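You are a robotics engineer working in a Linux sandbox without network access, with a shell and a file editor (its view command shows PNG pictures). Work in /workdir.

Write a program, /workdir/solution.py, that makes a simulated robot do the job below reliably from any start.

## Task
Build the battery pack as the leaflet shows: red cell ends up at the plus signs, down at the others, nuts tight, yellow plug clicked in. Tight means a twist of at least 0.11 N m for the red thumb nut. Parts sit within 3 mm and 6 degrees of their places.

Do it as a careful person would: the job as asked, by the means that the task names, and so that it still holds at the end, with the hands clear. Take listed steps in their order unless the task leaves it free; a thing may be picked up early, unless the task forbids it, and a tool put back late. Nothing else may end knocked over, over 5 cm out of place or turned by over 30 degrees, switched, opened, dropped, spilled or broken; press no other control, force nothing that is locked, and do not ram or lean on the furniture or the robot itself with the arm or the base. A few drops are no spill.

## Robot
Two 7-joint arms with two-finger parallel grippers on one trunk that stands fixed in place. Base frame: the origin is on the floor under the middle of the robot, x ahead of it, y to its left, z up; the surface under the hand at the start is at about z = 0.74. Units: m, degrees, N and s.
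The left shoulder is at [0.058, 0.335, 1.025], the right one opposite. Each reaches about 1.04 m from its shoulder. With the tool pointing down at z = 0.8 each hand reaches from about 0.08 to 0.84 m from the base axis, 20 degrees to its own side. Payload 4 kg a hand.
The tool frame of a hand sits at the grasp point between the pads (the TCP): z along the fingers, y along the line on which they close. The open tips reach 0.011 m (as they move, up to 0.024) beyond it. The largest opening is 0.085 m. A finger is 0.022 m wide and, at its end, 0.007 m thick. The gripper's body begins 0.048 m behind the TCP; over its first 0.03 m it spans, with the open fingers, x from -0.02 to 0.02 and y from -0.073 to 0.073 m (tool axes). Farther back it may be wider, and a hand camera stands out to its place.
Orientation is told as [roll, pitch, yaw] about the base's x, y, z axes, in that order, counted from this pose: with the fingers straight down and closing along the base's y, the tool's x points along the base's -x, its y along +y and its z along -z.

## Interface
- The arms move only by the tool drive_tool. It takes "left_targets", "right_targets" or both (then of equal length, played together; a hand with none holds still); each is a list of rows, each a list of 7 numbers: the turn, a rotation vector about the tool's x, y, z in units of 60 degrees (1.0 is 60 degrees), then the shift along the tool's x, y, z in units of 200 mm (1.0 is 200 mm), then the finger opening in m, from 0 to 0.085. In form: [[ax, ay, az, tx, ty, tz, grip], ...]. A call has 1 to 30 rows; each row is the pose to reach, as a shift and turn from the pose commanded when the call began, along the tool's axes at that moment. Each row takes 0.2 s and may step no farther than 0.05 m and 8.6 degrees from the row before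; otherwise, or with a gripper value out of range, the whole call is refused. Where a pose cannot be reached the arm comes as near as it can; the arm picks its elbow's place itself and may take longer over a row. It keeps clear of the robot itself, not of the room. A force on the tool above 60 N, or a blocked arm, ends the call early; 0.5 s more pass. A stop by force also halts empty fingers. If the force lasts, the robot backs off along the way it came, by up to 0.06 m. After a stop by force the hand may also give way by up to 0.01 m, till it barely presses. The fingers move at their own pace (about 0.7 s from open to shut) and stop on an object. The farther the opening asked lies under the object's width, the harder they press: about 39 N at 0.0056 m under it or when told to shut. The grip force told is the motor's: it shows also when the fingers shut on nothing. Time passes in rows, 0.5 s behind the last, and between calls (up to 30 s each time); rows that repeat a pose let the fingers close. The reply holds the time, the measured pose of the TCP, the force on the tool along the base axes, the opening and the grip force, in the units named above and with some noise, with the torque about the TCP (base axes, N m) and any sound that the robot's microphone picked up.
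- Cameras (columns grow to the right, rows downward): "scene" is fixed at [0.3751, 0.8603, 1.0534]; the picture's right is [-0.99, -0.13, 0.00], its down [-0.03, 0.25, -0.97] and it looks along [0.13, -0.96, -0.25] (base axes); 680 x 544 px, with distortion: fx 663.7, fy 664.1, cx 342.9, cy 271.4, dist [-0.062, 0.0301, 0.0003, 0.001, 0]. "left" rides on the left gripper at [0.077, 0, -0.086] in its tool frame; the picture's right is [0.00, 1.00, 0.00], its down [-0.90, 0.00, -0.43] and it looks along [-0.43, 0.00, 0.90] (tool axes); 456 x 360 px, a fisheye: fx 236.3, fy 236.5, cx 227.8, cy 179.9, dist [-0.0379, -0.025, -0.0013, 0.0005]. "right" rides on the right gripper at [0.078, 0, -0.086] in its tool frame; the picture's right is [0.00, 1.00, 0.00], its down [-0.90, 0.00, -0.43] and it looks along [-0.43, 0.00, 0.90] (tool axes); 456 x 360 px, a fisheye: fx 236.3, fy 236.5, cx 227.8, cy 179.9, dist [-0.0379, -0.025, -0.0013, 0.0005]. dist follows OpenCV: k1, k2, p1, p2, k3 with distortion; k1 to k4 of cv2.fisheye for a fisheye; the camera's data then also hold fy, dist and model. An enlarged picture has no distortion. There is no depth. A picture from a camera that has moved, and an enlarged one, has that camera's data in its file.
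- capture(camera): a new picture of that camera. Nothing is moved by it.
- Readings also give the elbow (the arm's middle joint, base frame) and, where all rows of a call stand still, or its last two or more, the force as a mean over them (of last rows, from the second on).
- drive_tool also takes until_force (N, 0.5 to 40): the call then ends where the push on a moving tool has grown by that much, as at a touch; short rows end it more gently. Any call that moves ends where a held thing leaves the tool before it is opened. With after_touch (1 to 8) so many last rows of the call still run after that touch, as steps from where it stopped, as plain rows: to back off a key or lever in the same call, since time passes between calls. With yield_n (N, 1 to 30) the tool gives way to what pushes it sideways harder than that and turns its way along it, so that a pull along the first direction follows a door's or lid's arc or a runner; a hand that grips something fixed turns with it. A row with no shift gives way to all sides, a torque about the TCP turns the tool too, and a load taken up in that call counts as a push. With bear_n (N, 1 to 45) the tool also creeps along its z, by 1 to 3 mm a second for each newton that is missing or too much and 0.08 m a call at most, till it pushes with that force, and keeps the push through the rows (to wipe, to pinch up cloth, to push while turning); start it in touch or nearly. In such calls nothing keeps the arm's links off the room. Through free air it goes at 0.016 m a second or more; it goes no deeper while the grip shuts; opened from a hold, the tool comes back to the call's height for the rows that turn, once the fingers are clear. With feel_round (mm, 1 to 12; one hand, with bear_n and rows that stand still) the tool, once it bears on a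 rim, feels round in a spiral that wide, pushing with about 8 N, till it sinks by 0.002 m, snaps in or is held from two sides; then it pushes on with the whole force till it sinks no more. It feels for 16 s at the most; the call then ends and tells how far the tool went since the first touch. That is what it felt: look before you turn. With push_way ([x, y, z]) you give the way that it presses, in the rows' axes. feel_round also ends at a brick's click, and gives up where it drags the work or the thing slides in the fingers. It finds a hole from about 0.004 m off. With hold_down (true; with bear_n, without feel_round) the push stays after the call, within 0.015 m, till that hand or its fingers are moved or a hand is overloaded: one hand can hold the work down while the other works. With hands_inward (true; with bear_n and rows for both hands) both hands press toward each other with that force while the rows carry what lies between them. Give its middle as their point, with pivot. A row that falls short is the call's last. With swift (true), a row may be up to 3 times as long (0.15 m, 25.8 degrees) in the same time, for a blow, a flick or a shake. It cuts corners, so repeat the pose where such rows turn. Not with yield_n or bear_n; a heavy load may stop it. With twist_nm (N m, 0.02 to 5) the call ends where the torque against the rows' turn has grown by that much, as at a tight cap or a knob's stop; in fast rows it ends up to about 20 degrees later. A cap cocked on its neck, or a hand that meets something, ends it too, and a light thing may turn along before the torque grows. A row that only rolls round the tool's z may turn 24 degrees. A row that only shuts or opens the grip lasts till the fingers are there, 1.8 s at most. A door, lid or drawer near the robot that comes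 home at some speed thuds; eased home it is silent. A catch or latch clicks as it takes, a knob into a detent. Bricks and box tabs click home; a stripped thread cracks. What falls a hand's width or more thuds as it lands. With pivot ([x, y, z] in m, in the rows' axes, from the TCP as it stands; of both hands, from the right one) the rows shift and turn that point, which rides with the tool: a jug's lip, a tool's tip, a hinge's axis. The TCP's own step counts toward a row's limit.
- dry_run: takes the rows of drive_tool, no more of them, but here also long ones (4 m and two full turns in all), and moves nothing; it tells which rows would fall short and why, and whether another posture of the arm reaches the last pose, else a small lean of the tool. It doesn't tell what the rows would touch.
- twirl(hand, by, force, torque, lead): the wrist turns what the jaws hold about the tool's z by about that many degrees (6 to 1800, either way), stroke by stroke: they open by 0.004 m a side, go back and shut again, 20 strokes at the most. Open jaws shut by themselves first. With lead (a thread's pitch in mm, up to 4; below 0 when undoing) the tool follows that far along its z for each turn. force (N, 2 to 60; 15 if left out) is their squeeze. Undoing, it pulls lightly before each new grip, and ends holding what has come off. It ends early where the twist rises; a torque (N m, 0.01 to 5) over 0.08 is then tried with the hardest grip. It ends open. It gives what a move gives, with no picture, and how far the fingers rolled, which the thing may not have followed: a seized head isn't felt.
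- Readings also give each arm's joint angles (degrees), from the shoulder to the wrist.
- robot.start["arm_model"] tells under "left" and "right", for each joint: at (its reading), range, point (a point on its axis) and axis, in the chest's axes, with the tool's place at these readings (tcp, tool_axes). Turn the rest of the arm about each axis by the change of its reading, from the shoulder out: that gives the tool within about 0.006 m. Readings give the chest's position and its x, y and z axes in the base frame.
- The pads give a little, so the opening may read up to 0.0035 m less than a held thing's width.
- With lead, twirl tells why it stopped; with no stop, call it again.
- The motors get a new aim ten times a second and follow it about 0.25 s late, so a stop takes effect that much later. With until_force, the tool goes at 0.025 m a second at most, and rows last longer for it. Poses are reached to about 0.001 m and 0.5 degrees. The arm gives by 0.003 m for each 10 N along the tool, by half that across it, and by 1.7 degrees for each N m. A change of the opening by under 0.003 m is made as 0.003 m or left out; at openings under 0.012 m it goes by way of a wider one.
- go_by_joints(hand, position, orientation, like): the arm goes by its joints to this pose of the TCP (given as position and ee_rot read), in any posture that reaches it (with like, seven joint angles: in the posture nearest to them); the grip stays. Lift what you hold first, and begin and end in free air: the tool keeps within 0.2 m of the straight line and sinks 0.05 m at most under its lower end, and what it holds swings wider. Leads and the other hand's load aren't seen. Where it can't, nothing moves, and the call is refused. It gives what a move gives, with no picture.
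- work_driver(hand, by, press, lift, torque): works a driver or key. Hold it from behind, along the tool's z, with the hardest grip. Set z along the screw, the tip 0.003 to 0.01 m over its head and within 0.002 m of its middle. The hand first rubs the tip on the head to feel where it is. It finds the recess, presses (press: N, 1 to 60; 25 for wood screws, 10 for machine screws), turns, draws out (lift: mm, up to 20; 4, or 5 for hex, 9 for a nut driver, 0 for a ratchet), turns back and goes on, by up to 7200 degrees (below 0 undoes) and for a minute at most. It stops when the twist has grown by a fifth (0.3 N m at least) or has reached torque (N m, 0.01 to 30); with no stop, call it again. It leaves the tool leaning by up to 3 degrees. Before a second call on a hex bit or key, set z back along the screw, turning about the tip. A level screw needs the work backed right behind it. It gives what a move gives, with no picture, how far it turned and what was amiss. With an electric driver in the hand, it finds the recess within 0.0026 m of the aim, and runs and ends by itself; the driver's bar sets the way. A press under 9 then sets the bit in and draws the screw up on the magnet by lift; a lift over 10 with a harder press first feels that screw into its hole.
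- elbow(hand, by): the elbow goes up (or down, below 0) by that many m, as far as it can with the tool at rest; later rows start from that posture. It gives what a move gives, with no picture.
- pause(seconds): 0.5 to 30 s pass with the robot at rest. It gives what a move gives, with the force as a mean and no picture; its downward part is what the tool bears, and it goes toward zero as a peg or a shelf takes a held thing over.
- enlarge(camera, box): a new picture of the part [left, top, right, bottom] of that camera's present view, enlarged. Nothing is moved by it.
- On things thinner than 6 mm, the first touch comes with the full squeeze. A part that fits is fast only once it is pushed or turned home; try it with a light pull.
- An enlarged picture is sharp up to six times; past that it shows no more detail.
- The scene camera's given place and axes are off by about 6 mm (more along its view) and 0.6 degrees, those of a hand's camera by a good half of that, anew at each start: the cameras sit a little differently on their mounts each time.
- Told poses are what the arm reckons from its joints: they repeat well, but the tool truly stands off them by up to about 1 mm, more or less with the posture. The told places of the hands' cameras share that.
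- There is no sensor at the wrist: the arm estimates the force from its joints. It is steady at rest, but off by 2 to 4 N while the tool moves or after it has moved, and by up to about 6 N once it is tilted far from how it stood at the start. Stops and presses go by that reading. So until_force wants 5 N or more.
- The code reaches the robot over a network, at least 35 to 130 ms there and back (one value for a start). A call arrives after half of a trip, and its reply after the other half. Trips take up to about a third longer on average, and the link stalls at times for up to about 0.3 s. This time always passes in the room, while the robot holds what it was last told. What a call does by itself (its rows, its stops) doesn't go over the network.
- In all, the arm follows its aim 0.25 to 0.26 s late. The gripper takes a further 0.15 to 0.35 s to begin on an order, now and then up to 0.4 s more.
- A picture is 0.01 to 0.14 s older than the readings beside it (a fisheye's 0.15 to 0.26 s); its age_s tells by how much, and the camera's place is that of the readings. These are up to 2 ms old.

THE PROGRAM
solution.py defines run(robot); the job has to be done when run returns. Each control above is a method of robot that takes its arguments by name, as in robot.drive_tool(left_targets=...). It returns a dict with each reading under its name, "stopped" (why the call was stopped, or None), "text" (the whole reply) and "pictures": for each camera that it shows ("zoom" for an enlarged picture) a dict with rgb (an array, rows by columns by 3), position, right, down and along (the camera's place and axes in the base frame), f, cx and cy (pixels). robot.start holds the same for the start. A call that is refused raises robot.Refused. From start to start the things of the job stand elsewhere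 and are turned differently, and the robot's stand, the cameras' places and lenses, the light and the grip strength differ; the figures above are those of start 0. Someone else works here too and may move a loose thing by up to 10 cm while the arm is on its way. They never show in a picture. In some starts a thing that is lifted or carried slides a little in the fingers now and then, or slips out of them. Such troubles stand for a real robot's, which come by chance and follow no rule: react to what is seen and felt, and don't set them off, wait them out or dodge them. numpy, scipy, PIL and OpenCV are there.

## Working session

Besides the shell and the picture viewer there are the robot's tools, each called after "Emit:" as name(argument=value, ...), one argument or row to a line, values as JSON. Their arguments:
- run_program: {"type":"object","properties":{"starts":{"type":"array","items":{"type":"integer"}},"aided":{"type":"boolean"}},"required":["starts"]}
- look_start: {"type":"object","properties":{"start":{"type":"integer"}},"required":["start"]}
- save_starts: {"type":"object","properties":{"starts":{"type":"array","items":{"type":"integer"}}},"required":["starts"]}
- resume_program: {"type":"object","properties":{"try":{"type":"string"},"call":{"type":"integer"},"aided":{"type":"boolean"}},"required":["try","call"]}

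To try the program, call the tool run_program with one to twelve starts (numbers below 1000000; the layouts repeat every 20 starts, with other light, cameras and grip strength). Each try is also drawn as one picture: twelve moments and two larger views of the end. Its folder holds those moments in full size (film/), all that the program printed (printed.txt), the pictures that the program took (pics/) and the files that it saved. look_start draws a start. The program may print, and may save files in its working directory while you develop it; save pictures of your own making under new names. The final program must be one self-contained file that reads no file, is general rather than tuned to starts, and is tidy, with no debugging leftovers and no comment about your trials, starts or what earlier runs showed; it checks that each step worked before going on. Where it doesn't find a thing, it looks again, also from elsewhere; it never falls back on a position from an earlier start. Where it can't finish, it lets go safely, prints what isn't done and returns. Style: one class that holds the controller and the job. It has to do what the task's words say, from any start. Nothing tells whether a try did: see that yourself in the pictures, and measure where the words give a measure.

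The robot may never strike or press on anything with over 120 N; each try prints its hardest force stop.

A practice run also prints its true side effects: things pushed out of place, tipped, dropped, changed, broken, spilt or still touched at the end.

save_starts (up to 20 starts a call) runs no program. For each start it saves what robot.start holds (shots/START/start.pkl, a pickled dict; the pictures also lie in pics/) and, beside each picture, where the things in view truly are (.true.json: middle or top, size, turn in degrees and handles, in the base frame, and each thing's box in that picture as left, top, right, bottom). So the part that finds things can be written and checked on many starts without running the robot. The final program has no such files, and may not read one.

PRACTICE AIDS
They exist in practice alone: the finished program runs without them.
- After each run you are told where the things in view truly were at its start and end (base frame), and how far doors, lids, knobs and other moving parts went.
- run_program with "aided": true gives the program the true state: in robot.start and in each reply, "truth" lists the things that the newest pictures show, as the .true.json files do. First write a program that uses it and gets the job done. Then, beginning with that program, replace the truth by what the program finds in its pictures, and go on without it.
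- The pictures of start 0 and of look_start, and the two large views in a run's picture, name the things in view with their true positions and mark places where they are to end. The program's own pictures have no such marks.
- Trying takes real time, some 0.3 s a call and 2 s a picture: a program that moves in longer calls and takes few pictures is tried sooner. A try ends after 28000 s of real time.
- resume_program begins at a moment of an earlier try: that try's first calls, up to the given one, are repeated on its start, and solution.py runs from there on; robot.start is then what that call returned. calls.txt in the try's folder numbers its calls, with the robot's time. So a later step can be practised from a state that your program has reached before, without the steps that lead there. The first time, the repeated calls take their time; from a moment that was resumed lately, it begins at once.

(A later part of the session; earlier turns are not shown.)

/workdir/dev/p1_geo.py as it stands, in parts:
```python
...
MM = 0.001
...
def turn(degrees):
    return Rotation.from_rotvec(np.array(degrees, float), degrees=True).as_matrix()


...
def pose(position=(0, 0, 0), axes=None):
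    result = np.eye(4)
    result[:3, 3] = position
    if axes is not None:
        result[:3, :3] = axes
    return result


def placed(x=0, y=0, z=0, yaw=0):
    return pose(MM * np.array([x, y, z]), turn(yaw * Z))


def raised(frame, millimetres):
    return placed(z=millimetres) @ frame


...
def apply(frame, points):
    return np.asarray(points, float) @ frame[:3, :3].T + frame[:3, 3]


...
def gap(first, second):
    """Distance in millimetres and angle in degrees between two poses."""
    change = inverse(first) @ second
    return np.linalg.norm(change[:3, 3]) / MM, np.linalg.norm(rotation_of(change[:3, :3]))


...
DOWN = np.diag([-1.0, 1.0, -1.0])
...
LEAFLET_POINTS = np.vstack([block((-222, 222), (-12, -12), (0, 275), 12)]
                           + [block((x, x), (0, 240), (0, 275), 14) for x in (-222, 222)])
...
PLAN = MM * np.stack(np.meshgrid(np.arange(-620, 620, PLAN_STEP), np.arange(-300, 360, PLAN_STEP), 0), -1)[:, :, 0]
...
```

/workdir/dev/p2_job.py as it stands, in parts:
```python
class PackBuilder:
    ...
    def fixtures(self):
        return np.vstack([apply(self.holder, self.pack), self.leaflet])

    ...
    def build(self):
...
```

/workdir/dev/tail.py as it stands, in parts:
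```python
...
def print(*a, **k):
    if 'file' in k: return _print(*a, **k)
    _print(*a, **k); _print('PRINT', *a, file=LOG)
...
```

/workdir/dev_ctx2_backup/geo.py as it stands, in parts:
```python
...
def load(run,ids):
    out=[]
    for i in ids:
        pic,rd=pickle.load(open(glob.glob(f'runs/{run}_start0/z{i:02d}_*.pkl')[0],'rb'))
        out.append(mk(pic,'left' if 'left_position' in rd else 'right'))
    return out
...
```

```bash
cd /workdir && sed -n 1,400p dev/p2_job.py
```

```text
class PackBuilder:
    """Drives the two arms and builds the pack. A step that doesn't work raises RuntimeError."""

    def __init__(self, robot):
        self.robot, self.readings = robot, robot.start
        self.opening = dict.fromkeys(SIDES, WIDEST)
        self.aim = {hand: self.tool(hand) for hand in SIDES}
        self.held = dict.fromkeys(SIDES)
        self.cameras = {hand: SimpleNamespace(lens=robot.start["pictures"][hand], correction=np.eye(4), gains=1,
                                              mount=inverse(self.tool(hand)) @ told_pose(robot.start["pictures"][hand]))
                        for hand in SIDES}
        self.holder = pose((0.55, 0, BENCH_HEIGHT), turn(-90 * Z))
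        self.leaflet = np.zeros((0, 3))
        self.pack = HOLDER_POINTS
        self.plus = []
        self.snapped = self.over_seat = False

    # Moving the arms.

    def call(self, control, **arguments):
        reply = getattr(self.robot, control)(**arguments)
        self.readings = {**self.readings, **reply}
        self.snapped |= any(row.startswith("heard") and ("snap" in row or "click" in row)
                            for row in reply["text"].splitlines())
        return reply

    def tool(self, hand):
        axes = Rotation.from_euler("xyz", self.readings[hand + "_ee_rot"], degrees=True).as_matrix()
        return pose(self.readings[hand + "_position"], axes @ DOWN)

    def height(self, frame):
        return (frame[2, 3] - self.holder[2, 3]) / MM

    def drive(self, hand, path, **options):
        """Runs the tool through the poses and tells whether it was stopped at a touch.

        Rows count from the commanded pose. The tool rests a little off it, so that pose is
        reckoned along and only drawn gently towards the readings.
        """
        for first in range(0, len(path), 30):
            steps = [inverse(self.aim[hand]) @ target for target in path[first:first + 30]]
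            rows = [np.r_[rotation_of(step[:3, :3]) / 60, step[:3, 3] / 0.2, self.opening[hand] * MM].tolist()
                    for step in steps]
            stopped = self.call("drive_tool", **{hand + "_targets": rows}, **options)["stopped"]
            aim, tool = self.aim[hand] @ steps[-1], self.tool(hand)
            distance, angle = gap(aim, tool)
            self.aim[hand] = tool if stopped or distance > 1.5 or angle > 0.9 else between(aim, tool, 0.25)
            self.check_hold(hand)
            if stopped and not options:
                raise RuntimeError(f"the {hand} arm was stopped: {stopped}")
            if stopped:
                return True
        return False

    def move(self, hand, target, step=25, rest=0, **options):
        return self.drive(hand, line(self.aim[hand], target, step) + [target] * rest, **options)

    def settle(self, hand, target):
        for allowed in (0.8, 0.8, 2):
            self.move(hand, target, rest=1)
            distance, angle = gap(self.tool(hand), target)
            if distance < allowed and angle < allowed / 2:
                return
        raise RuntimeError(f"the {hand} hand doesn't reach its place")

    def travel(self, hand, target):
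        """Goes over everything on the bench, and makes large moves and turns well in front of the leaflet."""
        def aloft(tool):
            return within_reach(hand, raised(tool, max(TRAVEL_HEIGHT - self.height(tool), 0)), FULL_REACH)

        def withdrawn(tool):
            depth = max((inverse(self.holder) @ tool)[1, 3], tool[0, 3] - 0.56, 0)
            return pose(tool[:3, 3] - depth * self.holder[:3, 1], tool[:3, :3])

        here = self.aim[hand]
        roll = SIDES[hand] * self.readings[hand + "_joint angles"][6]
        winding = (twist_and_swing(target, middle_twist(hand, target))[0]
                   - twist_and_swing(here, middle_twist(hand, here) - roll)[0])
        out, back = [here, aloft(here)], [aloft(target), target]
        if abs(winding) > 20 or np.linalg.norm((target - here)[:2, 3]) > 70 * MM:
            out, back = out + [withdrawn(out[-1])], [withdrawn(back[0])] + back
        route, path = out + back, []
        for start, end in zip(route, route[1:]):
            path += line(start, end, 40, winding if start is out[-1] else 0)
        self.drive(hand, path + [target] * 3)

    def park(self, hand):
        place = PARKING * [1, SIDES[hand], 1]
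        if np.linalg.norm(self.tool(hand)[:3, 3] - place) > 20 * MM:
            self.travel(hand, pose(place, tool_axes(120 * SIDES[hand])))

    def make_room_for(self, hand):
        self.park("left" if hand == "right" else "right")

    def set_fingers(self, hand, opening):
        self.opening[hand] = opening
        self.drive(hand, [self.aim[hand]])

    def take_hold(self, kind, choice):
        hand = choice.hand
        self.set_fingers(hand, 0)
        if not -4 < self.readings[hand + "_opening"] / MM - choice.width < 2.5:
            self.set_fingers(hand, choice.width + PLAY)
            self.move(hand, self.aim[hand] @ placed(z=-40))
            raise RuntimeError(f"the {hand} hand missed the {kind}")
        self.held[hand] = SimpleNamespace(kind=kind, width=choice.width, grasp=choice.grasp, troubles=0)

    def check_hold(self, hand):
        held = self.held[hand]
        if held and self.readings[hand + "_opening"] / MM < held.width - 6:
            self.held[hand] = None
            raise RuntimeError(f"the {held.kind} slipped out of the {hand} hand")

    def let_go(self, hand):
        width, self.held[hand] = self.held[hand].width, None
        self.set_fingers(hand, width + PLAY)

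    def held_part(self, hand):
        return self.tool(hand) @ inverse(self.held[hand].grasp)

    # Choosing poses.

    def fixtures(self):
        return np.vstack([apply(self.holder, self.pack), self.leaflet])

    def strain(self, hand, tool, opening, obstacles):
        """How awkward a tool pose is; infinite where it is out of reach or the hand would hit something."""
        reach = stretch(hand, tool)
        if not LEAST_REACH < reach <= FULL_REACH:
            return np.inf
        room = clearance(obstacles, tool, opening)
        middle = middle_twist(hand, tool)
        twist = twist_and_swing(tool, middle)[0]
        return (np.inf if room < -1.5 else 4 * max(6 - room, 0) + max(reach - EASY_REACH, 0) / MM
                + 0.1 * max(abs(twist - middle) - 100, 0))

    def best_grasp(self, hand, grips, part, obstacles, later=None, stance=np.eye(4)):
        """The easiest grasp of a part, or None if there is none.

        The grips are meant for the part in the given stance. later(grasp, width) is the cost of what follows.
        """
        best, least = None, np.inf
        for grip in grips:
            for grasp in grasps(grip):
                cost = 0.6 * np.degrees(np.arccos(min(-grasp[2, 2], 1))) + 0.1 * abs(grasp[0, 3]) / MM
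                grasp = stance @ grasp
                if cost < least:
                    cost += self.strain(hand, part @ grasp, grip.width + PLAY, obstacles)
                if cost < least and later:
                    cost += later(grasp, grip.width)
                if cost < least:
                    best, least = SimpleNamespace(hand=hand, grasp=grasp, width=grip.width, cost=cost), cost
        return best

    def placing(self, hand, kind, seat, grasp, width):
        """The cost of setting a part on its seat with a grasp, and the easier way round to do it."""
        options, fixtures = [], self.fixtures()
        for yaw in (0, 180):
            option = turned_about(seat, seat[:3, 3], yaw * Z)
            tools = [raised(self.holder @ option @ grasp, above) for above in (0, PARTS[kind].stroke + 4)]
            options.append((sum(self.strain(hand, tool, width + PLAY, fixtures) for tool in tools), option))
        return min(options, key=lambda option: option[0])

    def vantage(self, hand, point, twist, height):
        """A free tool pose, as near the twist as can be, whose camera looks down on a point."""
        best, fixtures = (np.inf, None), self.fixtures()
        for shift, extra in product((0, 60 * Y, -60 * Y, -70 * X, 120 * Y, -120 * Y), (0, 45, -45, 90, -90, 180)):
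            axes = tool_axes(twist + extra)
            eye = point + MM * (height * (Z + 0.15 * axes[:, 0]) + shift)
            tool = within_reach(hand, pose(eye - axes @ self.cameras[hand].mount[:3, 3], axes), about=point)
            cost = 0.1 * (abs(extra) + np.linalg.norm(shift))
            if cost < best[0]:
                best = min(best, (cost + self.strain(hand, tool, WIDEST + 20, fixtures), tool), key=lambda o: o[0])
        if best[1] is None:
            raise RuntimeError(f"the {hand} camera can't be brought over its aim")
        return best[1]

    # Seeing.

    def view(self, hand, picture):
        camera = self.cameras[hand]
        smooth = cv2.GaussianBlur((picture["rgb"] * camera.gains).astype(np.float32), (0, 0), 0.7)
        view = {**picture, "pose": told_pose(picture) @ camera.correction, "smooth": smooth}
        hands = [(self.tool(side), self.readings[side + "_opening"] / MM) for side in SIDES]
        return {**view, "fingers": finger_mask(view, hands)}

    def capture(self, hand):
        return self.view(hand, self.call("capture", camera=hand)["pictures"][hand])

    def zoom(self, hand, points):
        """An enlarged picture of the points."""
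        camera = self.cameras[hand]
        pixels = project({**camera.lens, "pose": self.tool(hand) @ camera.mount @ camera.correction}, points)
        size = np.array(camera.lens["rgb"].shape[1::-1])
        low, high = np.clip(pixels.min(0), 0, size), np.clip(pixels.max(0), 0, size)
        half = int(np.clip((high - low).max() / 2 + 10, 38, size.min() / 2))
        middle = np.clip((low + high) / 2, half, size - half).astype(int)
        box = np.r_[middle - half, middle + half].tolist()
        return self.view(hand, self.call("enlarge", camera=hand, box=box)["pictures"]["zoom"])

    def close_ups(self, hand, kind, part):
        """Enlarged pictures of a part: one, or one for each half of a long part."""
        (start, end), width, heights = PARTS[kind].extent
        spans = [(start, 0), (0, end)] if end - start > 100 else [(start, end)]
        return [self.zoom(hand, apply(part, block(span, width, heights))) for span in spans]

    def plan_view(self, view, height, hidden_by=()):
        """A wide picture laid on a level over the bench, and where it shows that level."""
        level = raised(self.holder, height)
        pixels = project(view, apply(level, PLAN))
        seen = ((pixels[..., 1] > 1) & (pixels[..., 1] < FINGER_ROW)
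                & (np.linalg.norm(pixels - [view["cx"], view["cy"]], axis=2) < IMAGE_RADIUS)).astype(np.uint8)
        eye = apply(inverse(level), view["pose"][:3, 3])
        for points in hidden_by:
            points = apply(inverse(level), points)
            points = points[points[:, 2] < 0.9 * eye[2]]
            shadow = eye + (points - eye) * (eye[2] / (eye[2] - points[:, 2:]))
            corners = np.round((shadow - PLAN[0, 0])[:, :2] / MM / PLAN_STEP).astype(np.int32)
            cv2.fillConvexPoly(seen, cv2.convexHull(corners), 0)
        return sample(view["smooth"], pixels), seen > 0

    def bench_view(self, view, height):
        """A plan view without the leaflet and the pack."""
        pack = apply(self.holder, self.pack[self.pack[:, 2] > 7 * MM])
        rgb, seen = self.plan_view(view, height, (self.leaflet, pack))
        return rgb, ~grown(~seen, 3)

    def spot(self, view, kind):
        """Rough poses of what may be loose parts of a kind in a wide picture."""
        spec = PARTS[kind]
        rgb, seen = self.bench_view(view, spec.seen_at)
        if kind == "frame":
            place, score = match_frame(rgb, seen)
            return [self.holder @ place] if score > 0.1 else []
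        guesses, red = [], (likeness(rgb, "red") > 0.5) & seen
        for points, own in blobs((likeness(rgb, spec.colour) > 0.5) & seen):
            area, middle, yaw = len(points) * PLAN_STEP ** 2, points.mean(0), long_way(points)
            if spec.area[0] < area < spec.area[1]:
                red_end = PLAN[red & grown(own, 9)][:, :2] / MM
                if kind == "cell" and len(red_end):
                    yaw = np.degrees(np.arctan2(*(red_end.mean(0) - middle)[::-1]))
                guesses.append(placed(*middle, spec.lies_at, yaw) @ placed(x=-spec.middle))
        return [self.holder @ guess for guess in sorted(guesses, key=lambda guess: np.linalg.norm(guess[:2, 3]))]

    def clutter(self, view, kind=None, part=None):
        """Points on the tops of the coloured things in a wide picture, apart from one part."""
        rgb, seen = self.bench_view(view, 11)
        found = [self.fixtures()]
        for colour, top in CLUTTER_HEIGHTS.items():
            for points, _ in blobs((likeness(rgb, colour) > 0.5) & seen):
                points = apply(self.holder, MM * np.c_[points, np.full(len(points), top)])
                if part is not None and colour != "wood":
                    points = points[distances(points, part, (*PARTS[kind].extent[:2], (-50, 50))) > 6]
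                found.append(points[::2])
        return np.vstack(found)

    def fit_loose(self, views, kind, guess, doubts=(0,)):
        """The pose near a guess of a part that lies on the bench, or None."""
        spec = PARTS[kind]
        starts = (guess @ placed(spec.middle, yaw=doubt) @ placed(x - spec.middle, y, 0, yaw)
                  for (x, y, yaw), doubt in product(NUDGES, doubts))
        part, quality = best_fit(views, spec.shape, starts, (6, 6, spec.rise, 3, 3, 12))
        return part if quality > FAIR_FIT else None

    def measure_held(self, hand):
        """Finds how the held part sits in the fingers; it may have slid or swung between them."""
        held, tool = self.held[hand], self.tool(hand)
        expected, pads = self.held_part(hand), apply(tool, 15 * MM * Z)
        starts = (raised(turned_about(expected, pads, swing * tool[:3, 1]), -slide)
                  for swing, slide in product((0, 12, -12, 30, -30), (0, 4, 8, -4, 13)))
        part, quality = best_fit(self.close_ups(hand, held.kind, expected), PARTS[held.kind].shape, starts,
                                 (3, 1, 3, 0.7, 5, 0.7), tool[:3, :3])
        if quality < FAIR_FIT:
            raise RuntimeError(f"the {held.kind} can't be made out in the {hand} hand")
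        held.grasp = inverse(part) @ tool
        return part

    # Getting to know the bench.

    def balance_colours(self, hand):
        """Makes the bench round the holder a plain grey, and returns the picture that this was judged by."""
        view = self.capture(hand)
        rgb, seen = self.plan_view(view, 0)
        near = (np.abs(PLAN[..., 0]) < 300 * MM) & (np.abs(PLAN[..., 1]) < 120 * MM)
        self.cameras[hand].gains *= BENCH_BRIGHTNESS / np.median(rgb[seen & near], axis=0)
        return self.view(hand, view)

    def find_holder(self):
        self.make_room_for("right")
        for x, y, lean in ((0.46, -0.03, 15), (0.52, -0.2, 20), (0.46, 0.14, 20), (0.38, -0.03, 0)):
            self.travel("right", pose((x, y, 1.03), tool_axes(0, -lean * Y)))
            rgb, seen = self.plan_view(self.capture("right"), 12)
            place, score = match_holder(rgb, seen & (apply(self.holder, PLAN)[..., 0] < 0.84))
            if score > HOLDER_SCORE:
                self.holder = self.holder @ place
                return
        raise RuntimeError("the holder wasn't found")

    def study_front(self):
        """Reads the signs and finds the leaflet. Tells for each pocket whether it has a plus sign."""
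        for side, back, height in ((0, 55, 240), (50, 70, 270), (-50, 40, 220)):
            place = apply(self.holder, MM * np.array([side, -back, height]))
            self.travel("right", within_reach("right", pose(place, tool_axes(heading(self.holder) + 90, -27 * Y))))
            view = self.balance_colours("right")
            rgb, seen = self.plan_view(view, 12)
            place, score = match_holder(rgb, seen & (np.linalg.norm(PLAN, axis=2) < 180 * MM))
            if score < HOLDER_SCORE:
                continue
            self.holder = self.holder @ place
            leaflet = self.find_leaflet(view)
            face = self.zoom("right", apply(self.holder, block((-85, 85), (-18, -18), (5, 25))))
            signs = [project(face, apply(self.holder, block((x - 7, x + 7), (-18, -18), (5, 25), 1))) for x in POCKETS]
            plus = [likeness(sample(face["smooth"], sign[None]), "red").mean() > 0.08 for sign in signs]
            if leaflet is not None and sum(plus) == 3:
                self.leaflet = apply(leaflet, LEAFLET_POINTS)
                return plus
        raise RuntimeError("the signs or the leaflet weren't made out")

    def find_leaflet(self, view):
        """The middle of the leaflet's foot, from its two large blue drawings."""
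        found = []
        for drawing in LEAFLET_DRAWINGS:
            rgb, seen = self.plan_view(view, drawing[2])
            patches = [points.mean(0) for points, _ in blobs((likeness(rgb, "blue") > 0.5) & seen)
                       if len(points) * PLAN_STEP ** 2 > 800]
            expected = drawing[:2] + [0, LEAFLET_DISTANCE]
            nearest = min(patches, key=lambda patch: np.linalg.norm(patch - expected), default=np.full(2, np.inf))
            if np.linalg.norm(nearest - expected) > 95:
                return None
            found.append(nearest)
        seen_span, span = found[1] - found[0], (LEAFLET_DRAWINGS[1] - LEAFLET_DRAWINGS[0])[:2]
        if abs(np.linalg.norm(seen_span) - np.linalg.norm(span)) > 30:
            return None
        yaw = np.degrees(np.arctan2(*seen_span[::-1]) - np.arctan2(*span[::-1]))
        return self.holder @ placed(*np.mean(found, 0), 0, yaw) @ placed(*-LEAFLET_DRAWINGS.mean(0)[:2])

    def contacts(self, view):
        """The contacts that are in plain sight: their places on the holder and their pixels."""
        warmth = view["smooth"][..., 0] - view["smooth"][..., 2]
        count, labels = cv2.connectedComponents((likeness(view["smooth"], "copper") > 0.5).astype(np.uint8))
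        patches = [labels == label for label in range(1, count) if np.sum(labels == label) > 100]
        for x in POCKETS:
            rim = apply(self.holder, ring(x, CONTACT_HEIGHT, 5.1))
            sight, expected = view["pose"][:3, 3] - rim.mean(0), project(view, rim).astype(np.float32)
            area = cv2.contourArea(expected)
            for patch in patches if sight[2] > 0.89 * np.linalg.norm(sight) else ():
                rows, columns = np.nonzero(cv2.dilate(patch.astype(np.uint8), np.ones((7, 7))))
                weights = np.clip((warmth[rows, columns] / np.median(warmth[patch]) - 0.15) / 0.7, 0, 1)
                pixel = np.average(np.c_[columns, rows], 0, weights)
                if 0.8 < weights.sum() / area < 1.15 and np.linalg.norm(pixel - expected.mean(0)) < 1.3 * area ** 0.5:
                    yield MM * np.array([x, 0, CONTACT_HEIGHT]), pixel

    def calibrate(self, hand):
        """Finds the camera's true place on the hand, and the holder's on the bench, from views all round it."""
        def errors(change):
            correction, place = pose(MM * change[:3], turn(change[3:6])), holder @ placed(*change[6:])
            misses = [(project({**view, "pose": told_pose(view) @ correction}, apply(place, point)) - pixel)
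                      / view["f"] * 800 for view, point, pixel in sightings]
            return np.r_[np.ravel(misses), change[:3] / 4, change[3:6] / 0.4, (place[2, 3] - BENCH_HEIGHT) / MM / 2]

        self.make_room_for(hand)
        holder, sightings, change = self.holder, [], np.zeros(10)
        camera = self.cameras[hand]
        for twist, along, across, height, lean in CALIBRATION_VIEWS:
            point = apply(self.holder, MM * np.array([along, across, CONTACT_HEIGHT]))
            tool = self.vantage(hand, point, heading(self.holder) + 90 + twist * SIDES[hand], height)
            self.travel(hand, turned_about(tool, point, -lean * Y) if tool[2, 2] < -0.99 else tool)
            if not sightings:
                self.balance_colours(hand)
            view = self.zoom(hand, apply(self.holder, block((-72, 72), (-8, 8), (10, 10))))
            sightings += [(view, point, pixel) for point, pixel in self.contacts(view)]
            if len(sightings) > 3:
                change = least_squares(errors, change, loss="soft_l1").x
                camera.correction = pose(MM * change[:3], turn(change[3:6]))
                self.holder = holder @ placed(*change[6:])
        if len(sightings) < 16 or np.median(np.abs(errors(change))) > 1.5:
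            raise RuntimeError(f"the {hand} camera couldn't be calibrated")

    def locate(self, hand, features, twist):
        """Measures anew where the holder is, by its studs or its socket."""
        for aside in (-45, -30, -60):
            views = []
            for cloud, _, _ in features:
                top = apply(self.holder, [cloud[:, 0].mean(), aside * MM, max(cloud[:, 2].max(), 70 * MM)])
                self.travel(hand, self.vantage(hand, top, twist, 170))
                views.append(self.zoom(hand, apply(self.holder, cloud)))
            slack = (2, 2, 0.01, 0.01, 0.01, 1 if len(features) > 1 else 0.01)
            holder, quality = fit(views, features, self.holder, slack, reaches=(20, 12, 6, 4, 3))
            if quality > 0.45:
                self.holder = holder
                return
        raise RuntimeError("the holder couldn't be measured")

    # Fetching parts.

    def search(self, kind):
        """Looks round the bench and yields each loose part of a kind, with the things round it."""
        tried = []
```

```bash
cd /workdir && sed -n 400,770p dev/p2_job.py
```

```text
        tried = []
        for hand in sorted(SIDES, key=lambda hand: hand != PARTS[kind].side):
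            for x, y in SURVEY_SPOTS[hand]:
                self.make_room_for(hand)
                self.travel(hand, self.vantage(hand, apply(self.holder, (x * MM, y * MM, 0)), 90 * SIDES[hand], 370))
                for guess in self.spot(self.capture(hand), kind):
                    if all(gap(guess, other)[0] > 15 for other in tried):
                        tried.append(guess)
                        found = self.examine(hand, kind, guess)
                        if found:
                            yield found

    def examine(self, hand, kind, guess):
        """Measures a part from close above. It may have been moved since it was spotted."""
        spec = PARTS[kind]
        for _ in range(2):
            twist = 90 * SIDES[hand]
            self.travel(hand, self.vantage(hand, guess[:3, 3], twist, 290 if spec.extent[0][1] > 50 else 210))
            wide = self.capture(hand)
            part = min(self.spot(wide, kind), key=lambda part: gap(part, guess)[0], default=None)
            if part is None or gap(part, guess)[0] > 130:
                return None
            moved, guess = gap(part, guess)[0] > 35, part
            if not moved:
                break
        part = self.fit_loose([self.zoom(hand, apply(guess, block(*spec.extent)))], kind, guess, spec.doubts)
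        if part is None:
            return None
        return SimpleNamespace(kind=kind, part=part, obstacles=self.clutter(wide, kind, part))

    def pick(self, found, choice):
        """Takes a part up from the bench, after a last look from just above it."""
        hand, kind = choice.hand, found.kind
        self.make_room_for(hand)
        self.opening[hand] = choice.width + PLAY
        self.travel(hand, within_reach(hand, raised(levelled(found.part) @ choice.grasp, 50), FULL_REACH))
        part = self.fit_loose(self.close_ups(hand, kind, found.part), kind, found.part)
        if part is None or gap(part, found.part)[0] > 6:
            raise RuntimeError(f"the {kind} is no longer where it was")
        self.close_on(kind, levelled(part), choice)
        self.move(hand, raised(self.aim[hand], 25), step=10)

    def close_on(self, kind, part, choice):
        """Comes down over a part and grips it."""
        hand, target = choice.hand, part @ choice.grasp
        self.settle(hand, raised(target, 20))
        self.move(hand, target, step=4, until_force=10)
        if gap(self.tool(hand), target)[0] > 3:
            raise RuntimeError(f"the {hand} hand met something on its way to the {kind}")
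        self.take_hold(kind, choice)

    def fetch(self, hand, kind, later=None, stance=np.eye(4)):
        """Takes up a part in its grip for assembly, after moving it to a better spot if need be."""
        def direct(part, obstacles):
            return self.best_grasp(hand, GRIPS[kind][:1], levelled(part), obstacles, later, stance)

        for _ in range(3):
            for found in self.search(kind):
                choice = direct(found.part, found.obstacles)
                if choice:
                    return self.pick(found, choice)
                if self.relay(found, direct):
                    break
            else:
                break
        raise RuntimeError(f"no {kind} was found that can be picked up")

    def relay(self, found, direct):
        """Moves a part to a free spot in front of the holder from which it can be taken directly."""
        kind = found.kind
        choices = [self.best_grasp(hand, GRIPS[kind], levelled(found.part), found.obstacles) for hand in SIDES]
        choice = min(filter(None, choices), key=lambda choice: choice.cost, default=None)
        if choice is None:
            return False

        def later(spot, obstacles):
            next_choice = direct(spot, obstacles)
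            return next_choice.cost if next_choice else np.inf

        spot = self.free_spot(choice.hand, kind, choice, placed(z=PARTS[kind].lies_at), later, found.part)
        if spot is None:
            return False
        self.pick(found, choice)
        self.put_down(choice.hand, spot)
        return True

    def free_spot(self, hand, kind, hold, rest, later=None, part=None):
        """Where in front of the holder a part can be put down with a hold, or None.

        rest is its pose over the bench there, later(spot, obstacles) the cost of what follows, and
        part where it lies now.
        """
        self.make_room_for(hand)
        self.travel(hand, self.vantage(hand, apply(self.holder, (0, -90 * MM, 0)), 0, 370))
        view = self.capture(hand)
        rgb, seen = self.bench_view(view, 5)
        unsafe = apply(raised(self.holder, 10), PLAN[::3, ::3][(~seen | (rgb.mean(2) < 70))[::3, ::3]])
        obstacles = self.clutter(view, kind, part)
        best, blocked = (np.inf, None), np.vstack([obstacles, unsafe])
        for x, y in sorted(product(range(-240, 241, 30), range(-70, -146, -25)), key=lambda spot: np.hypot(*spot)):
            for yaw in (0, 180, 90, 270):
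                ground = self.holder @ placed(x, y, 0, yaw)
                if best[0] > 12 and distances(blocked, ground, (*PARTS[kind].extent[:2], (-50, 50))).min() > 20:
                    cost = self.strain(hand, ground @ rest @ hold.grasp, hold.width + PLAY, obstacles)
                    if later and cost < best[0]:
                        cost += later(ground @ rest, obstacles)
                    if cost < best[0]:
                        best = cost, ground @ rest
        return best[1]

    def put_down(self, hand, spot):
        held = self.held[hand]
        self.travel(hand, within_reach(hand, raised(spot @ held.grasp, 30), FULL_REACH))
        self.move(hand, raised(spot @ held.grasp, -6), step=4, until_force=8)
        self.let_go(hand)
        self.move(hand, raised(self.aim[hand], 30))

    def set_aside(self, hand):
        """Puts down what a hand holds, the way up that it hangs from the fingers."""
        held = self.held[hand]
        axes = (tool_axes(0) @ held.grasp[:3, :3].T)
        lowest = (block(*PARTS[held.kind].extent) @ axes.T)[:, 2].min()
        spot = self.free_spot(hand, held.kind, held, pose(-lowest * Z, axes))
        if spot is None:
            raise RuntimeError(f"there is no room to put the {held.kind} down")
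        self.put_down(hand, spot)

    def fetch_upright(self, kind, seat):
        """The left hand picks a part up and offers it to the right, which takes the end that is to be on top."""
        stance = REVERSED if seat[2, 0] < 0 else np.eye(4)
        meeting = pose((min(self.holder[0, 3] - 0.07, 0.5), 0, 0.9), turn(-90 * Z) @ turn(-45 * Y)) @ stance
        taking = self.best_grasp("right", [TAKING_GRIPS[kind]], meeting, self.fixtures(),
                                 lambda grasp, width: self.placing("right", kind, seat, grasp, width)[0],
                                 stance @ inverse(UPRIGHT))
        if taking is None:
            raise RuntimeError(f"the {kind}'s place is out of reach")
        if not self.held["left"]:
            self.fetch("left", kind, stance=stance)
        self.park("right")
        self.travel("left", meeting @ self.held["left"].grasp)
        part = self.measure_held("left")
        self.opening["right"] = taking.width + 18
        self.travel("right", part @ taking.grasp @ placed(z=-70))
        self.move("right", part @ taking.grasp @ placed(z=-35), rest=3)
        starts = (raised(part, rise) for rise in (0, 3, -3, -7))
        part, quality = best_fit(self.close_ups("right", kind, part), PARTS[kind].shape, starts, (2, 2, 2, 2, 2, 2))
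        self.check_hold("left")
        if quality < FAIR_FIT:
            raise RuntimeError(f"the right hand doesn't see the offered {kind}")
        target = part @ taking.grasp
        self.settle("right", target @ placed(z=-22))
        if self.move("right", target, step=4, until_force=10):
            self.move("right", target @ placed(z=-70))
            raise RuntimeError(f"the right hand met something on its way to the offered {kind}")
        self.take_hold(kind, taking)
        self.let_go("left")
        self.move("left", self.aim["left"] @ placed(z=-70))
        self.park("left")

    # Assembling.

    def fitter(self, kind, seat):
        """The hand that sets a part. A nut is turned by the left hand where that reaches it well."""
        top = self.holder @ seat @ next(grasps(GRIPS["nut"][0]))
        by_left = kind == "nut" and stretch("left", top) < max(stretch("right", top), EASY_REACH)
        return "left" if by_left else "right"

    def line_up(self, hand, kind, seat):
        """Measures holder and held part, and brings the part to just above where it meets the pack."""
        def goal_for(grasp):
            if kind != "nut":
                return self.holder @ self.placing(hand, kind, seat, grasp, held.width)[1]
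            goal = raised(self.holder @ seat, spec.thread)
            goal = turned_about(goal, goal[:3, 3], (120 * SIDES[hand] - twist_and_swing(goal @ grasp, 0)[0]) * Z)
            return within_reach(hand, goal @ grasp, FULL_REACH, goal[:3, 3]) @ inverse(grasp)

        held, spec = self.held[hand], PARTS[kind]
        features = {"plug": SOCKET_SHAPE, "nut": [STUD_SHAPE[int(seat[0, 3] > 0)]]}.get(kind, STUD_SHAPE)
        self.make_room_for(hand)
        self.locate(hand, features, twist_and_swing(goal_for(held.grasp) @ held.grasp, 0)[0])
        self.measure_held(hand)
        goal = goal_for(held.grasp)
        target = goal @ held.grasp
        if clearance(self.fixtures(), target, held.width + PLAY) < -4:
            raise RuntimeError(f"the {kind} sits askew in the {hand} hand")
        self.over_seat = True
        self.travel(hand, within_reach(hand, raised(target, max(spec.stroke + 12, 48)), FULL_REACH))
        if self.move(hand, raised(target, spec.stroke + 5), step=5, until_force=12):
            raise RuntimeError(f"something is in the way of the {kind}")
        self.settle(hand, raised(target, spec.stroke + 3))
        return goal

    def push_home(self, hand, goal):
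        """Lowers the held part to its goal. Where it sticks the hand pushes, on a rim after feeling round."""
        def short():
            return self.height(self.held_part(hand)) - self.height(goal)

        kind, spec = self.held[hand].kind, PARTS[self.held[hand].kind]
        self.snapped = False
        self.move(hand, raised(goal @ self.held[hand].grasp, -3), step=3, until_force=10)
        for force in spec.pushes:
            if short() < 2.2 and (kind != "plug" or self.snapped):
                return
            options = {"bear_n": force, "push_way": (-self.aim[hand][2, :3]).tolist()}
            if short() > spec.stroke - 3.5:
                self.drive(hand, [self.aim[hand]] * 2, feel_round=2.5, **options)
            else:
                self.drive(hand, [self.aim[hand]] * 15, **options)
            self.aim[hand] = self.tool(hand)
        if short() > 2.2:
            self.move(hand, raised(self.aim[hand], spec.stroke + 5 - short()), step=3)
            raise RuntimeError(f"the {kind} doesn't go into its seat")

    def tighten(self, hand):
        """Takes the nut anew by its middle if it has shifted in the fingers, and screws it down."""
        nut, tool = self.held_part(hand), self.tool(hand)
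        centred = nut[:3, 3] + next(grasps(GRIPS["nut"][0]))[2, 3] * Z
        centred = within_reach(hand, pose(centred, tool_axes(twist_and_swing(tool, 0)[0])), FULL_REACH, nut[:3, 3])
        distance, angle = gap(tool, centred)
        if distance > 1.5 or angle > 2:
            self.let_go(hand)
            self.settle(hand, centred)
        self.held[hand] = None
        for _ in range(5):
            stopped = self.call("twirl", hand=hand, by=1800, lead=THREAD_PITCH, torque=TIGHTENING_TORQUE)["stopped"]
            tight = "torque asked for" in (stopped or "")
            if tight:
                break
        self.aim[hand] = self.tool(hand)
        self.set_fingers(hand, 30)
        if not tight:
            raise RuntimeError("the nut doesn't get tight")

    def find_at_seat(self, hand, kind, seat):
        """The pose of a part in or over its seat, and whether it sits right; None if no such part shows.

        Sideways there is more leeway, because the holder can shift a little in its nest.
        """
        spec, goal = PARTS[kind], self.holder @ seat
        shape = spec.shape[spec.shows]
        starts = (raised(goal, above) for above in np.arange(0, spec.stroke + spec.thread + 3, 4))
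        part, quality = best_fit(self.close_ups(hand, kind, goal), shape, starts, (1, 1, 3, 1.5, 1.5, 2),
                                 reaches=(16, 8, 4, 3))
        if quality < FAIR_FIT:
            return None, False
        points = np.vstack([points for points, _, facing in shape if facing is None or goal[2, :3] @ facing > 0])
        return part, np.all(np.abs(apply(part, points) - apply(goal, points)) < MM * np.array([5, 5, 3.2]))

    def look_over_seat(self, hand, kind, seat):
        """Like find_at_seat, but from places chosen for it."""
        for twist, height in ((90, 190), (150, 170), (30, 170)):
            above = apply(self.holder, [seat[0, 3], 0, max(seat[2, 3], 60 * MM)])
            self.travel(hand, self.vantage(hand, above, twist * SIDES[hand], height))
            part, seated = self.find_at_seat(hand, kind, seat)
            if part is not None:
                break
        return part, seated

    def retake(self, hand, kind, seat):
        """Grips a part that was left in or over its seat. Gives its goal, or None if it isn't there."""
        part, _ = self.look_over_seat(hand, kind, seat)
        if part is None:
            return None
        goal = raised(self.holder @ seat, PARTS[kind].thread)
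        rise = self.height(part) - self.height(goal)
        standing = pose(part[:3, 3], goal[:3, :3])
        grip, stance = (TAKING_GRIPS[kind], inverse(pose(axes=seat[:3, :3]))) if kind in TAKING_GRIPS else (
            GRIPS[kind][0], np.eye(4))
        choice = self.best_grasp(hand, [grip], standing, self.fixtures(), stance=stance)
        if choice is None:
            raise RuntimeError(f"the {kind} can't be gripped where it is")
        self.opening[hand] = choice.width + PLAY
        self.travel(hand, within_reach(hand, raised(standing @ choice.grasp, 45), FULL_REACH))
        self.close_on(kind, standing, choice)
        return raised(standing, -max(rise, 0))

    def install(self, kind, seat):
        """Brings a part to its seat, fastens it and looks whether it sits right."""
        hand, goal = self.fitter(kind, seat), None
        if self.over_seat and not self.held[hand]:
            goal = self.retake(hand, kind, seat)
        if goal is None:
            self.over_seat = False
            if not self.held[hand] and kind in TAKING_GRIPS:
                self.fetch_upright(kind, seat)
            elif not self.held[hand] and kind == "nut":
                self.fetch(hand, kind)
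            elif not self.held[hand]:
                self.fetch(hand, kind, lambda grasp, width: self.placing(hand, kind, seat, grasp, width)[0])
            goal = self.line_up(hand, kind, seat)
        self.push_home(hand, goal)
        if kind == "nut":
            self.tighten(hand)
        else:
            self.let_go(hand)
        self.move(hand, within_reach(hand, raised(self.aim[hand], 45), FULL_REACH), step=10, rest=3)
        if not (self.find_at_seat(hand, kind, seat)[1] or self.look_over_seat(hand, kind, seat)[1]):
            raise RuntimeError(f"the {kind} isn't seen in its seat")

    def recover(self, giving_up=False):
        """After a mishap: a hold that has failed twice is given up, so that the part is taken anew."""
        if all(self.held.values()):
            self.let_go("left")
        for hand, held in self.held.items():
            if held:
                held.troubles += 1
                if held.troubles > 1 or giving_up:
                    self.over_seat = False
                    self.set_aside(hand)

    def attempt(self, action, *arguments):
        """Runs an action and tells whether it worked."""
        try:
            action(*arguments)
        except (RuntimeError, self.robot.Refused) as trouble:
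            print(f"Trouble: {trouble}.")
            return False
        return True

    def complete(self, kind, seat):
        self.over_seat = False
        for _ in range(ATTEMPTS):
            if self.attempt(self.install, kind, seat):
                self.pack = np.vstack([self.pack, apply(seat, block(*PARTS[kind].extent, 6))])
                return True
            self.attempt(self.recover)
        return False

    def prepare(self):
        """Finds the holder, reads its signs and calibrates the cameras."""
        self.find_holder()
        self.plus = self.study_front()
        self.calibrate("right")
        holder = self.holder
        self.calibrate("left")
        self.holder = holder

    def steps(self):
        """The leaflet's steps: each part with its seat in the holder's frame."""
        red_up, red_down = placed(z=CONTACT_HEIGHT + 21) @ UPRIGHT, placed(z=CONTACT_HEIGHT + 21.8) @ UPRIGHT @ REVERSED
        return ([("cell", placed(x) @ red_up) for x, plus in zip(POCKETS, self.plus) if plus]
                + [("cell", placed(x) @ red_down) for x, plus in zip(POCKETS, self.plus) if not plus]
                + [("frame", placed(z=FRAME_SEAT))]
                + [("link", placed(x, 0, LINK_SEAT)) for x in POCKETS.reshape(3, 2).mean(1)]
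                + [("cover", placed(z=COVER_SEAT))]
                + [("nut", placed(x, 0, NUT_SEAT)) for x in STUDS]
                + [("plug", placed(SOCKET, 0, SOCKET_TOP) @ UPRIGHT)])

    def build(self):
        if self.attempt(self.prepare) or self.attempt(self.prepare):
            steps = self.steps()
            while steps and self.complete(*steps[0]):
                del steps[0]
            print("Not fitted: " + ", ".join(kind for kind, _ in steps) + "." if steps else "The pack is built.")
        else:
            print("Nothing is fitted: the holder couldn't be measured.")
        self.attempt(self.recover, True)
        for hand in SIDES:
            self.attempt(self.park, hand)


def run(robot):
    PackBuilder(robot).build()
```

```bash
cd /workdir && cat dev/tail.py dev/dv.py; ls runs dev; nproc
```

```text
# ---- DEV ----
import pickle, os, sys, time, traceback
np.set_printoptions(precision=2, suppress=True, linewidth=200)
LOG = open('log.txt', 'w', buffering=1)
def log(*a): print(*a, file=LOG)
def fmt(T): return '[%s | %s]' % (' '.join('%.2f' % v for v in T[:3, 3] / MM), ' '.join('%.1f' % v for v in rotation_of(T[:3, :3])))
DEV = None
_fit = fit
def fit(views, shape, start, slack, axes=np.eye(3), reaches=(24, 16, 8, 4, 3)):
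    r = _fit(views, shape, start, slack, axes, reaches)
    who = sys._getframe(1).f_code.co_name
    if who != 'best_fit': note(who, views, shape, start, slack, axes, reaches, r, 1)
    return r
def note(who, views, shape, start, slack, axes, reaches, r, count):
    name = next((k for k, p in PARTS.items() if any(shape[0] is piece for piece in p.shape)), 'feat')
    log('   fit', who, name, [v['n'] for v in views], 'x%d q %.2f' % (count, r[1]), fmt(r[0]), 'd', fmt(inverse(start) @ r[0]))
    DEV.fits.append((who, name, [v['n'] for v in views], shape, start, slack, axes, reaches, r))
_best_fit = best_fit
def best_fit(views, shape, starts, slack, axes=np.eye(3), reaches=(24, 16, 8, 4, 3)):
    used = []
    def each():
        for s in starts: used.append(s); yield s
    r = _best_fit(views, shape, each(), slack, axes, reaches)
    f = sys._getframe(1); who = f.f_code.co_name
    if who == 'fit_loose': who = f.f_back.f_code.co_name
    note(who, views, shape, used[0], slack, axes, reaches, r, len(used))
    return r
_print = print
def print(*a, **k):
    if 'file' in k: return _print(*a, **k)
    _print(*a, **k); _print('PRINT', *a, file=LOG)
class Dev(PackBuilder):
    def __init__(s, robot):
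        global DEV; DEV = s
        s.n = 0; s.fits = []; s.views = {}; s.states = {}
        super().__init__(robot)
    def call(s, control, **a):
        s.n += 1; r = super().call(control, **a)
        odd = [l for l in r['text'].split('\n') if l and not l.startswith(('left_', 'right_', 'chest', 't:')) and 'allow a turn' not in l]
        if control not in ('capture', 'enlarge'):
            h = a.get('hand') or ('left' if 'left_targets' in a else 'right')
            f = sys._getframe(1); names = []
            while f and f.f_code.co_name not in ('build', 'run', 'install', 'attempt'): names.append(f.f_code.co_name); f = f.f_back
            if f is None or True: log('%d t%.0f' % (s.n, r['t']), '<'.join(n for n in dict.fromkeys(names) if n not in ('drive', 'move', '<lambda>', 'make_room_for', 'prepare'))[:34], h[0], len(a.get(h + '_targets', [])), (np.array(r[h + '_position']) * 1000).round(1), r[h + '_ee_rot'], 'F', r[h + '_contact_force'], 'T', r[h + '_torque'], 'o%.1f' % (r[h + '_opening'] * 1000), 'j4 %.0f j7 %.0f' % (r[h + '_joint angles'][3], r[h + '_joint angles'][6]), [o[:400] for o in odd] or '')
        return r
    def view(s, hand, picture):
        v = super().view(hand, picture); v['n'] = s.n
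        s.views[s.n] = {**{k: x for k, x in v.items() if k not in ('smooth', 'rgb', 'fingers')}, 'hand': hand, 'hands': [(s.tool(h), s.readings[h + '_opening'] / MM) for h in SIDES], 'gains': np.array(s.cameras[hand].gains), 'tool': s.tool(hand), 'holder': s.holder, 'leaflet': s.leaflet, 'pack': s.pack}
        return v
    def settle(s, hand, target):
        try: super().settle(hand, target)
        finally: log('   settled %.2f mm %.2f deg' % gap(s.tool(hand), target))
    def calibrate(s, hand):
        try: super().calibrate(hand)
        finally: log('CAL', hand, fmt(s.cameras[hand].correction), 'holder', fmt(s.holder), s.cameras[hand].gains)
    def pick(s, found, choice):
        log('PICK', found.kind, fmt(found.part), choice.hand, 'cost %.1f' % choice.cost, fmt(choice.grasp @ pose(axes=DOWN))); super().pick(found, choice)
    def spot(s, view, kind):
        r = super().spot(view, kind); log('   spot', kind, view['n'], [fmt(g) for g in r]); return r
    def measure_held(s, hand, *a, **k):
        r = super().measure_held(hand, *a, **k); log('   held', fmt(pose(axes=DOWN) @ inverse(s.held[hand].grasp))); return r
    def push_home(s, hand, goal):
        try: super().push_home(hand, goal)
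        finally:
            if s.held[hand]: log('   short %.2f' % (s.height(s.held_part(hand)) - s.height(goal)), 'snapped', s.snapped)
    def find_at_seat(s, *a):
        r = super().find_at_seat(*a); log('   seated', r[1]); return r
    def complete(s, kind, seat):
        s.states[s.n] = pickle.dumps(dict(aim=s.aim, opening=s.opening, held=s.held, holder=s.holder, leaflet=s.leaflet, pack=s.pack, plus=s.plus, cams={h: (c.correction, c.gains, c.mount, {k: (v if k != 'rgb' else v.shape) for k, v in c.lens.items()}) for h, c in s.cameras.items()}, index=next(i for i, (k, q) in enumerate(PackBuilder.steps(s)) if k == kind and np.allclose(q, seat))))
        log('=== STEP', kind, fmt(seat), 'after call', s.n, 't %.0f cpu %.0f' % (s.readings['t'], time.process_time())); return super().complete(kind, seat)
    def prepare(s):
        s.first = 0
        if not RESUME: return super().prepare()
        st = pickle.loads(RESUME[1]); s.n = RESUME[0]; s.first = st['index']; s.plus = st.get('plus', [True, False] * 3)
        for k in ('aim', 'opening', 'held', 'holder', 'leaflet', 'pack'): setattr(s, k, st[k])
        for h, (c, g, m, lens) in st['cams'].items(): s.cameras[h] = SimpleNamespace(correction=c, gains=g, mount=m, lens={**lens, 'rgb': np.zeros(lens['rgb'])})
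    def steps(s): return super().steps()[s.first:STOP]
def run(robot):
    if RESUME:
        lens = dict(position=np.zeros(3), right=X, down=Y, along=Z)
        robot.start['pictures'] = {h: lens for h in SIDES}
    d = Dev(robot)
    try: d.build()
    except Exception: log(traceback.format_exc()); raise
    finally: pickle.dump((d.views, d.fits, d.states), open('dev.pkl', 'wb'))
import sys,glob,pickle,cv2,numpy as np
sys.path.insert(0,'dev')
from mont import mont
exec(open('dev/p1_geo.py').read()+open('dev/p2_job.py').read())
np.set_printoptions(precision=2,suppress=True,linewidth=200)
def fmt(T): return '[%s | %s]' % (' '.join('%.2f' % v for v in T[:3, 3] / MM), ' '.join('%.1f' % v for v in rotation_of(T[:3, :3])))
class Run:
    def __init__(s,r):
        s.dir=glob.glob(f'runs/{r}*')[0]; s.views,s.fits,s.states=pickle.load(open(s.dir+'/dev.pkl','rb'))
    def view(s,n):
        v=dict(s.views[n]); f=sorted(glob.glob(s.dir+'/pics/*.png'),key=lambda x:int(x.split('/')[-1].split('_')[0]))[-len(s.views):][list(s.views).index(n):]
        v['rgb']=cv2.imread(f[0])[:,:,::-1].copy(); v['smooth']=cv2.GaussianBlur((v['rgb']*v['gains']).astype('float32'),(0,0),0.7)
        v['fingers']=finger_mask(v,v['hands'] if 'hands' in v else s.old_hands(n)); return v
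    def old_hands(s,n):
        import re
        H={}
        for l in open(s.dir+'/log.txt'):
            m=re.match(r'(\d+) t\d+ \S+ (\w) \d+ \[(.*?)\] \[(.*?)\] F .* o([\d.]+) j4',l)
            if m and int(m[1])<=n: H[m[2]]=(pose(np.array(m[3].split(),float)*MM,Rotation.from_euler('xyz',eval(m[4]),degrees=True).as_matrix()@DOWN),float(m[5]))
        return list(H.values())
    def builder(s,n):
        b=PackBuilder.__new__(PackBuilder); v=s.views[n]; b.holder,b.leaflet,b.pack=v['holder'],v['leaflet'],v['pack']; return b
def show(rgb): return np.ascontiguousarray((255*np.clip(rgb/255.,0,1)**0.75).astype('uint8')[:,:,::-1])
def overlay(v,shape,T,text=''):
    im=show(v['rgb']*v['gains'])
    for P,N,c in outline(v,shape,T):
        px=project(v,apply(T,P)); e,ok=find_edges(v,px,N,c,3); good=ok&(np.abs(((px-e)*N).sum(1))<1.3)
        for q,g in zip(px,good): cv2.circle(im,tuple(np.round(q).astype(int)),1,(255,255,0) if g else (255,0,255),-1)
    cv2.drawContours(im,cv2.findContours(v['fingers'],cv2.RETR_LIST,cv2.CHAIN_APPROX_SIMPLE)[0],-1,(0,160,0),1)
    cv2.putText(im,text,(4,16),0,0.5,(0,255,255),1); return im
if __name__=='__main__':
    r=Run(sys.argv[1]); ims=[]
    for n in map(int,sys.argv[2:]):
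        F=[f for f in r.fits if n in f[2]]; v=r.view(n)
        if F:
            f=max(F,key=lambda f:f[-1][1]); ims.append(overlay(v,f[3],f[-1][0],'%d %s %s q%.2f'%(n,f[0],f[1],f[-1][1])))
        else:
            ims.append(show(v['rgb']*v['gains'])); cv2.putText(ims[-1],str(n),(4,16),0,0.5,(0,255,255),1)
    mont(ims,min(4,len(ims)),'dev/m.png',0.9)
dev:
b_plug.py
b_rest.py
base.py
build.py
bundle.py
cal0.pkl
dv.py
exp_plug.py
geo.py
geo2.py
m.png
m2.png
m3.png
m_cell.png
m_link.png
m_nut.png
mont.py
obs.pkl
p1_geo.py
p2_job.py
refit.py
t1.py
t2.py
t3.py
t4.py
t5.py
tail.py
truth.py
vis0.py

runs:
002_start0
003_start0
004_start0
005_start0
006_start0
007_start0
008_start0
009_start0
010_start0
2
```

```bash
cd /workdir && cat > dev/fake.py <<'EOF'
"""Fake robot with perfect arms and no pictures: catches typos in the job's paths, with random mishaps."""
import sys,pickle,random,traceback
exec(open('dev/p1_geo.py').read()+open('dev/p2_job.py').read())
start=pickle.load(open('shots/0/start.pkl','rb'))
P=float(sys.argv[2]) if len(sys.argv)>2 else 0
class Fake:
    class Refused(Exception): pass
    def __init__(s):
        s.start=start; s.r={k:v for k,v in start.items() if k!='pictures'}; s.n=0; s.b=None
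    def T(s,h): return pose(s.r[h+'_position'],Rotation.from_euler('xyz',s.r[h+'_ee_rot'],degrees=True).as_matrix()@DOWN)
    def put(s,h,T):
        s.r[h+'_position']=T[:3,3].tolist(); s.r[h+'_ee_rot']=Rotation.from_matrix(T[:3,:3]@DOWN).as_euler('xyz',degrees=True).tolist()
    def reply(s,**k): s.n+=1; return {**s.r,'stopped':None,'text':'heard: snap',**k}
    def drive_tool(s,left_targets=None,right_targets=None,**o):
        h='left' if left_targets else 'right'; rows=np.array(left_targets or right_targets); assert 1<=len(rows)<=30
        prev=np.eye(4)
        for r in rows:
            T=pose(r[3:6]*.2,turn(r[:3]*60)); d,a=gap(prev,T); prev=T
            if d>50 or a>8.6: print('REFUSED',d,a,[f.name for f in traceback.extract_stack()][-7:]); raise s.Refused('step')
        s.put(h,s.T(h)@T)
        g=rows[-1,6]; assert 0<=g<=.085,g
        if g==0 and s.r[h+'_opening']>0.012:
            f=sys._getframe()
            while f and f.f_code.co_name!='take_hold': f=f.f_back
            if f: s.r[h+'_opening']=f.f_locals['choice'].width*MM*(random.random()>P)
            elif random.random()<P/8: s.r[h+'_opening']=0
        elif g>0: s.r[h+'_opening']=g
        if 'until_force' in o and random.random()<P:
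            s.put(h,raised(s.T(h),random.choice([5,9,14]))); return s.reply(stopped='touch')
        return s.reply()
    def pic(s,h):
        c=s.b.cameras[h]; T=s.T(h)@c.mount
        return {**c.lens,'position':T[:3,3],'right':T[:3,0],'down':T[:3,1],'along':T[:3,2]}
    def capture(s,camera): return s.reply(pictures={camera:s.pic(camera)})
    def enlarge(s,camera,box): return s.reply(pictures={'zoom':s.pic(camera)})
    def twirl(s,hand,by,**k): s.r[hand+'_opening']=.024; return s.reply(stopped=random.choice([None,'the torque asked for']))
def fit(views,shape,start,slack,axes=None,reaches=None): return start,(0.9 if random.random()>P else 0.1)
_bf=best_fit
def best_fit(views,shape,starts,*a,**k):
    st=list(starts); return st[0],(0.9 if random.random()>P else 0.1)
LOOSE={'cell':placed(-250,-40,17,100),'frame':placed(260,0,0,80),'link':placed(220,-60,0,30),'cover':placed(330,0,0,95),'nut':placed(-200,-70),'plug':placed(-190,10,6,40)}
class B(PackBuilder):
    def prepare(s):
        s.holder=placed(random.uniform(520,700),random.uniform(-30,30),740,-90+random.uniform(-6,6)); s.plus=[True,False]*3
        s.leaflet=apply(s.holder@placed(0,135),LEAFLET_POINTS)
    def spot(s,view,kind): return [s.holder@LOOSE[kind]]
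    def clutter(s,*a): return s.fixtures()
    def bench_view(s,view,h): return np.full(PLAN.shape,110.),np.ones(PLAN.shape[:2],bool)
for seed in range(int(sys.argv[1])):
    random.seed(seed); r=Fake(); r.b=B(r); r.b.build(); print('seed',seed,'calls',r.n,'x',r.b.holder[0,3].round(3))
EOF
time python3 dev/fake.py 3 0 2>&1 | tail -30
```

```text
Trouble: no nut was found that can be picked up.
Trouble: no nut was found that can be picked up.
Trouble: no nut was found that can be picked up.
Trouble: no nut was found that can be picked up.
Trouble: no nut was found that can be picked up.
Trouble: no nut was found that can be picked up.
Not fitted: nut, plug.
seed 0 calls 676 x 0.672
The pack is built.
seed 1 calls 430 x 0.544
Trouble: no nut was found that can be picked up.
Trouble: no nut was found that can be picked up.
Trouble: no nut was found that can be picked up.
Trouble: no nut was found that can be picked up.
Trouble: no nut was found that can be picked up.
Trouble: no nut was found that can be picked up.
Not fitted: nut, plug.
seed 2 calls 677 x 0.692
real	0m14.872s
user	0m14.702s
sys	0m0.164s
```

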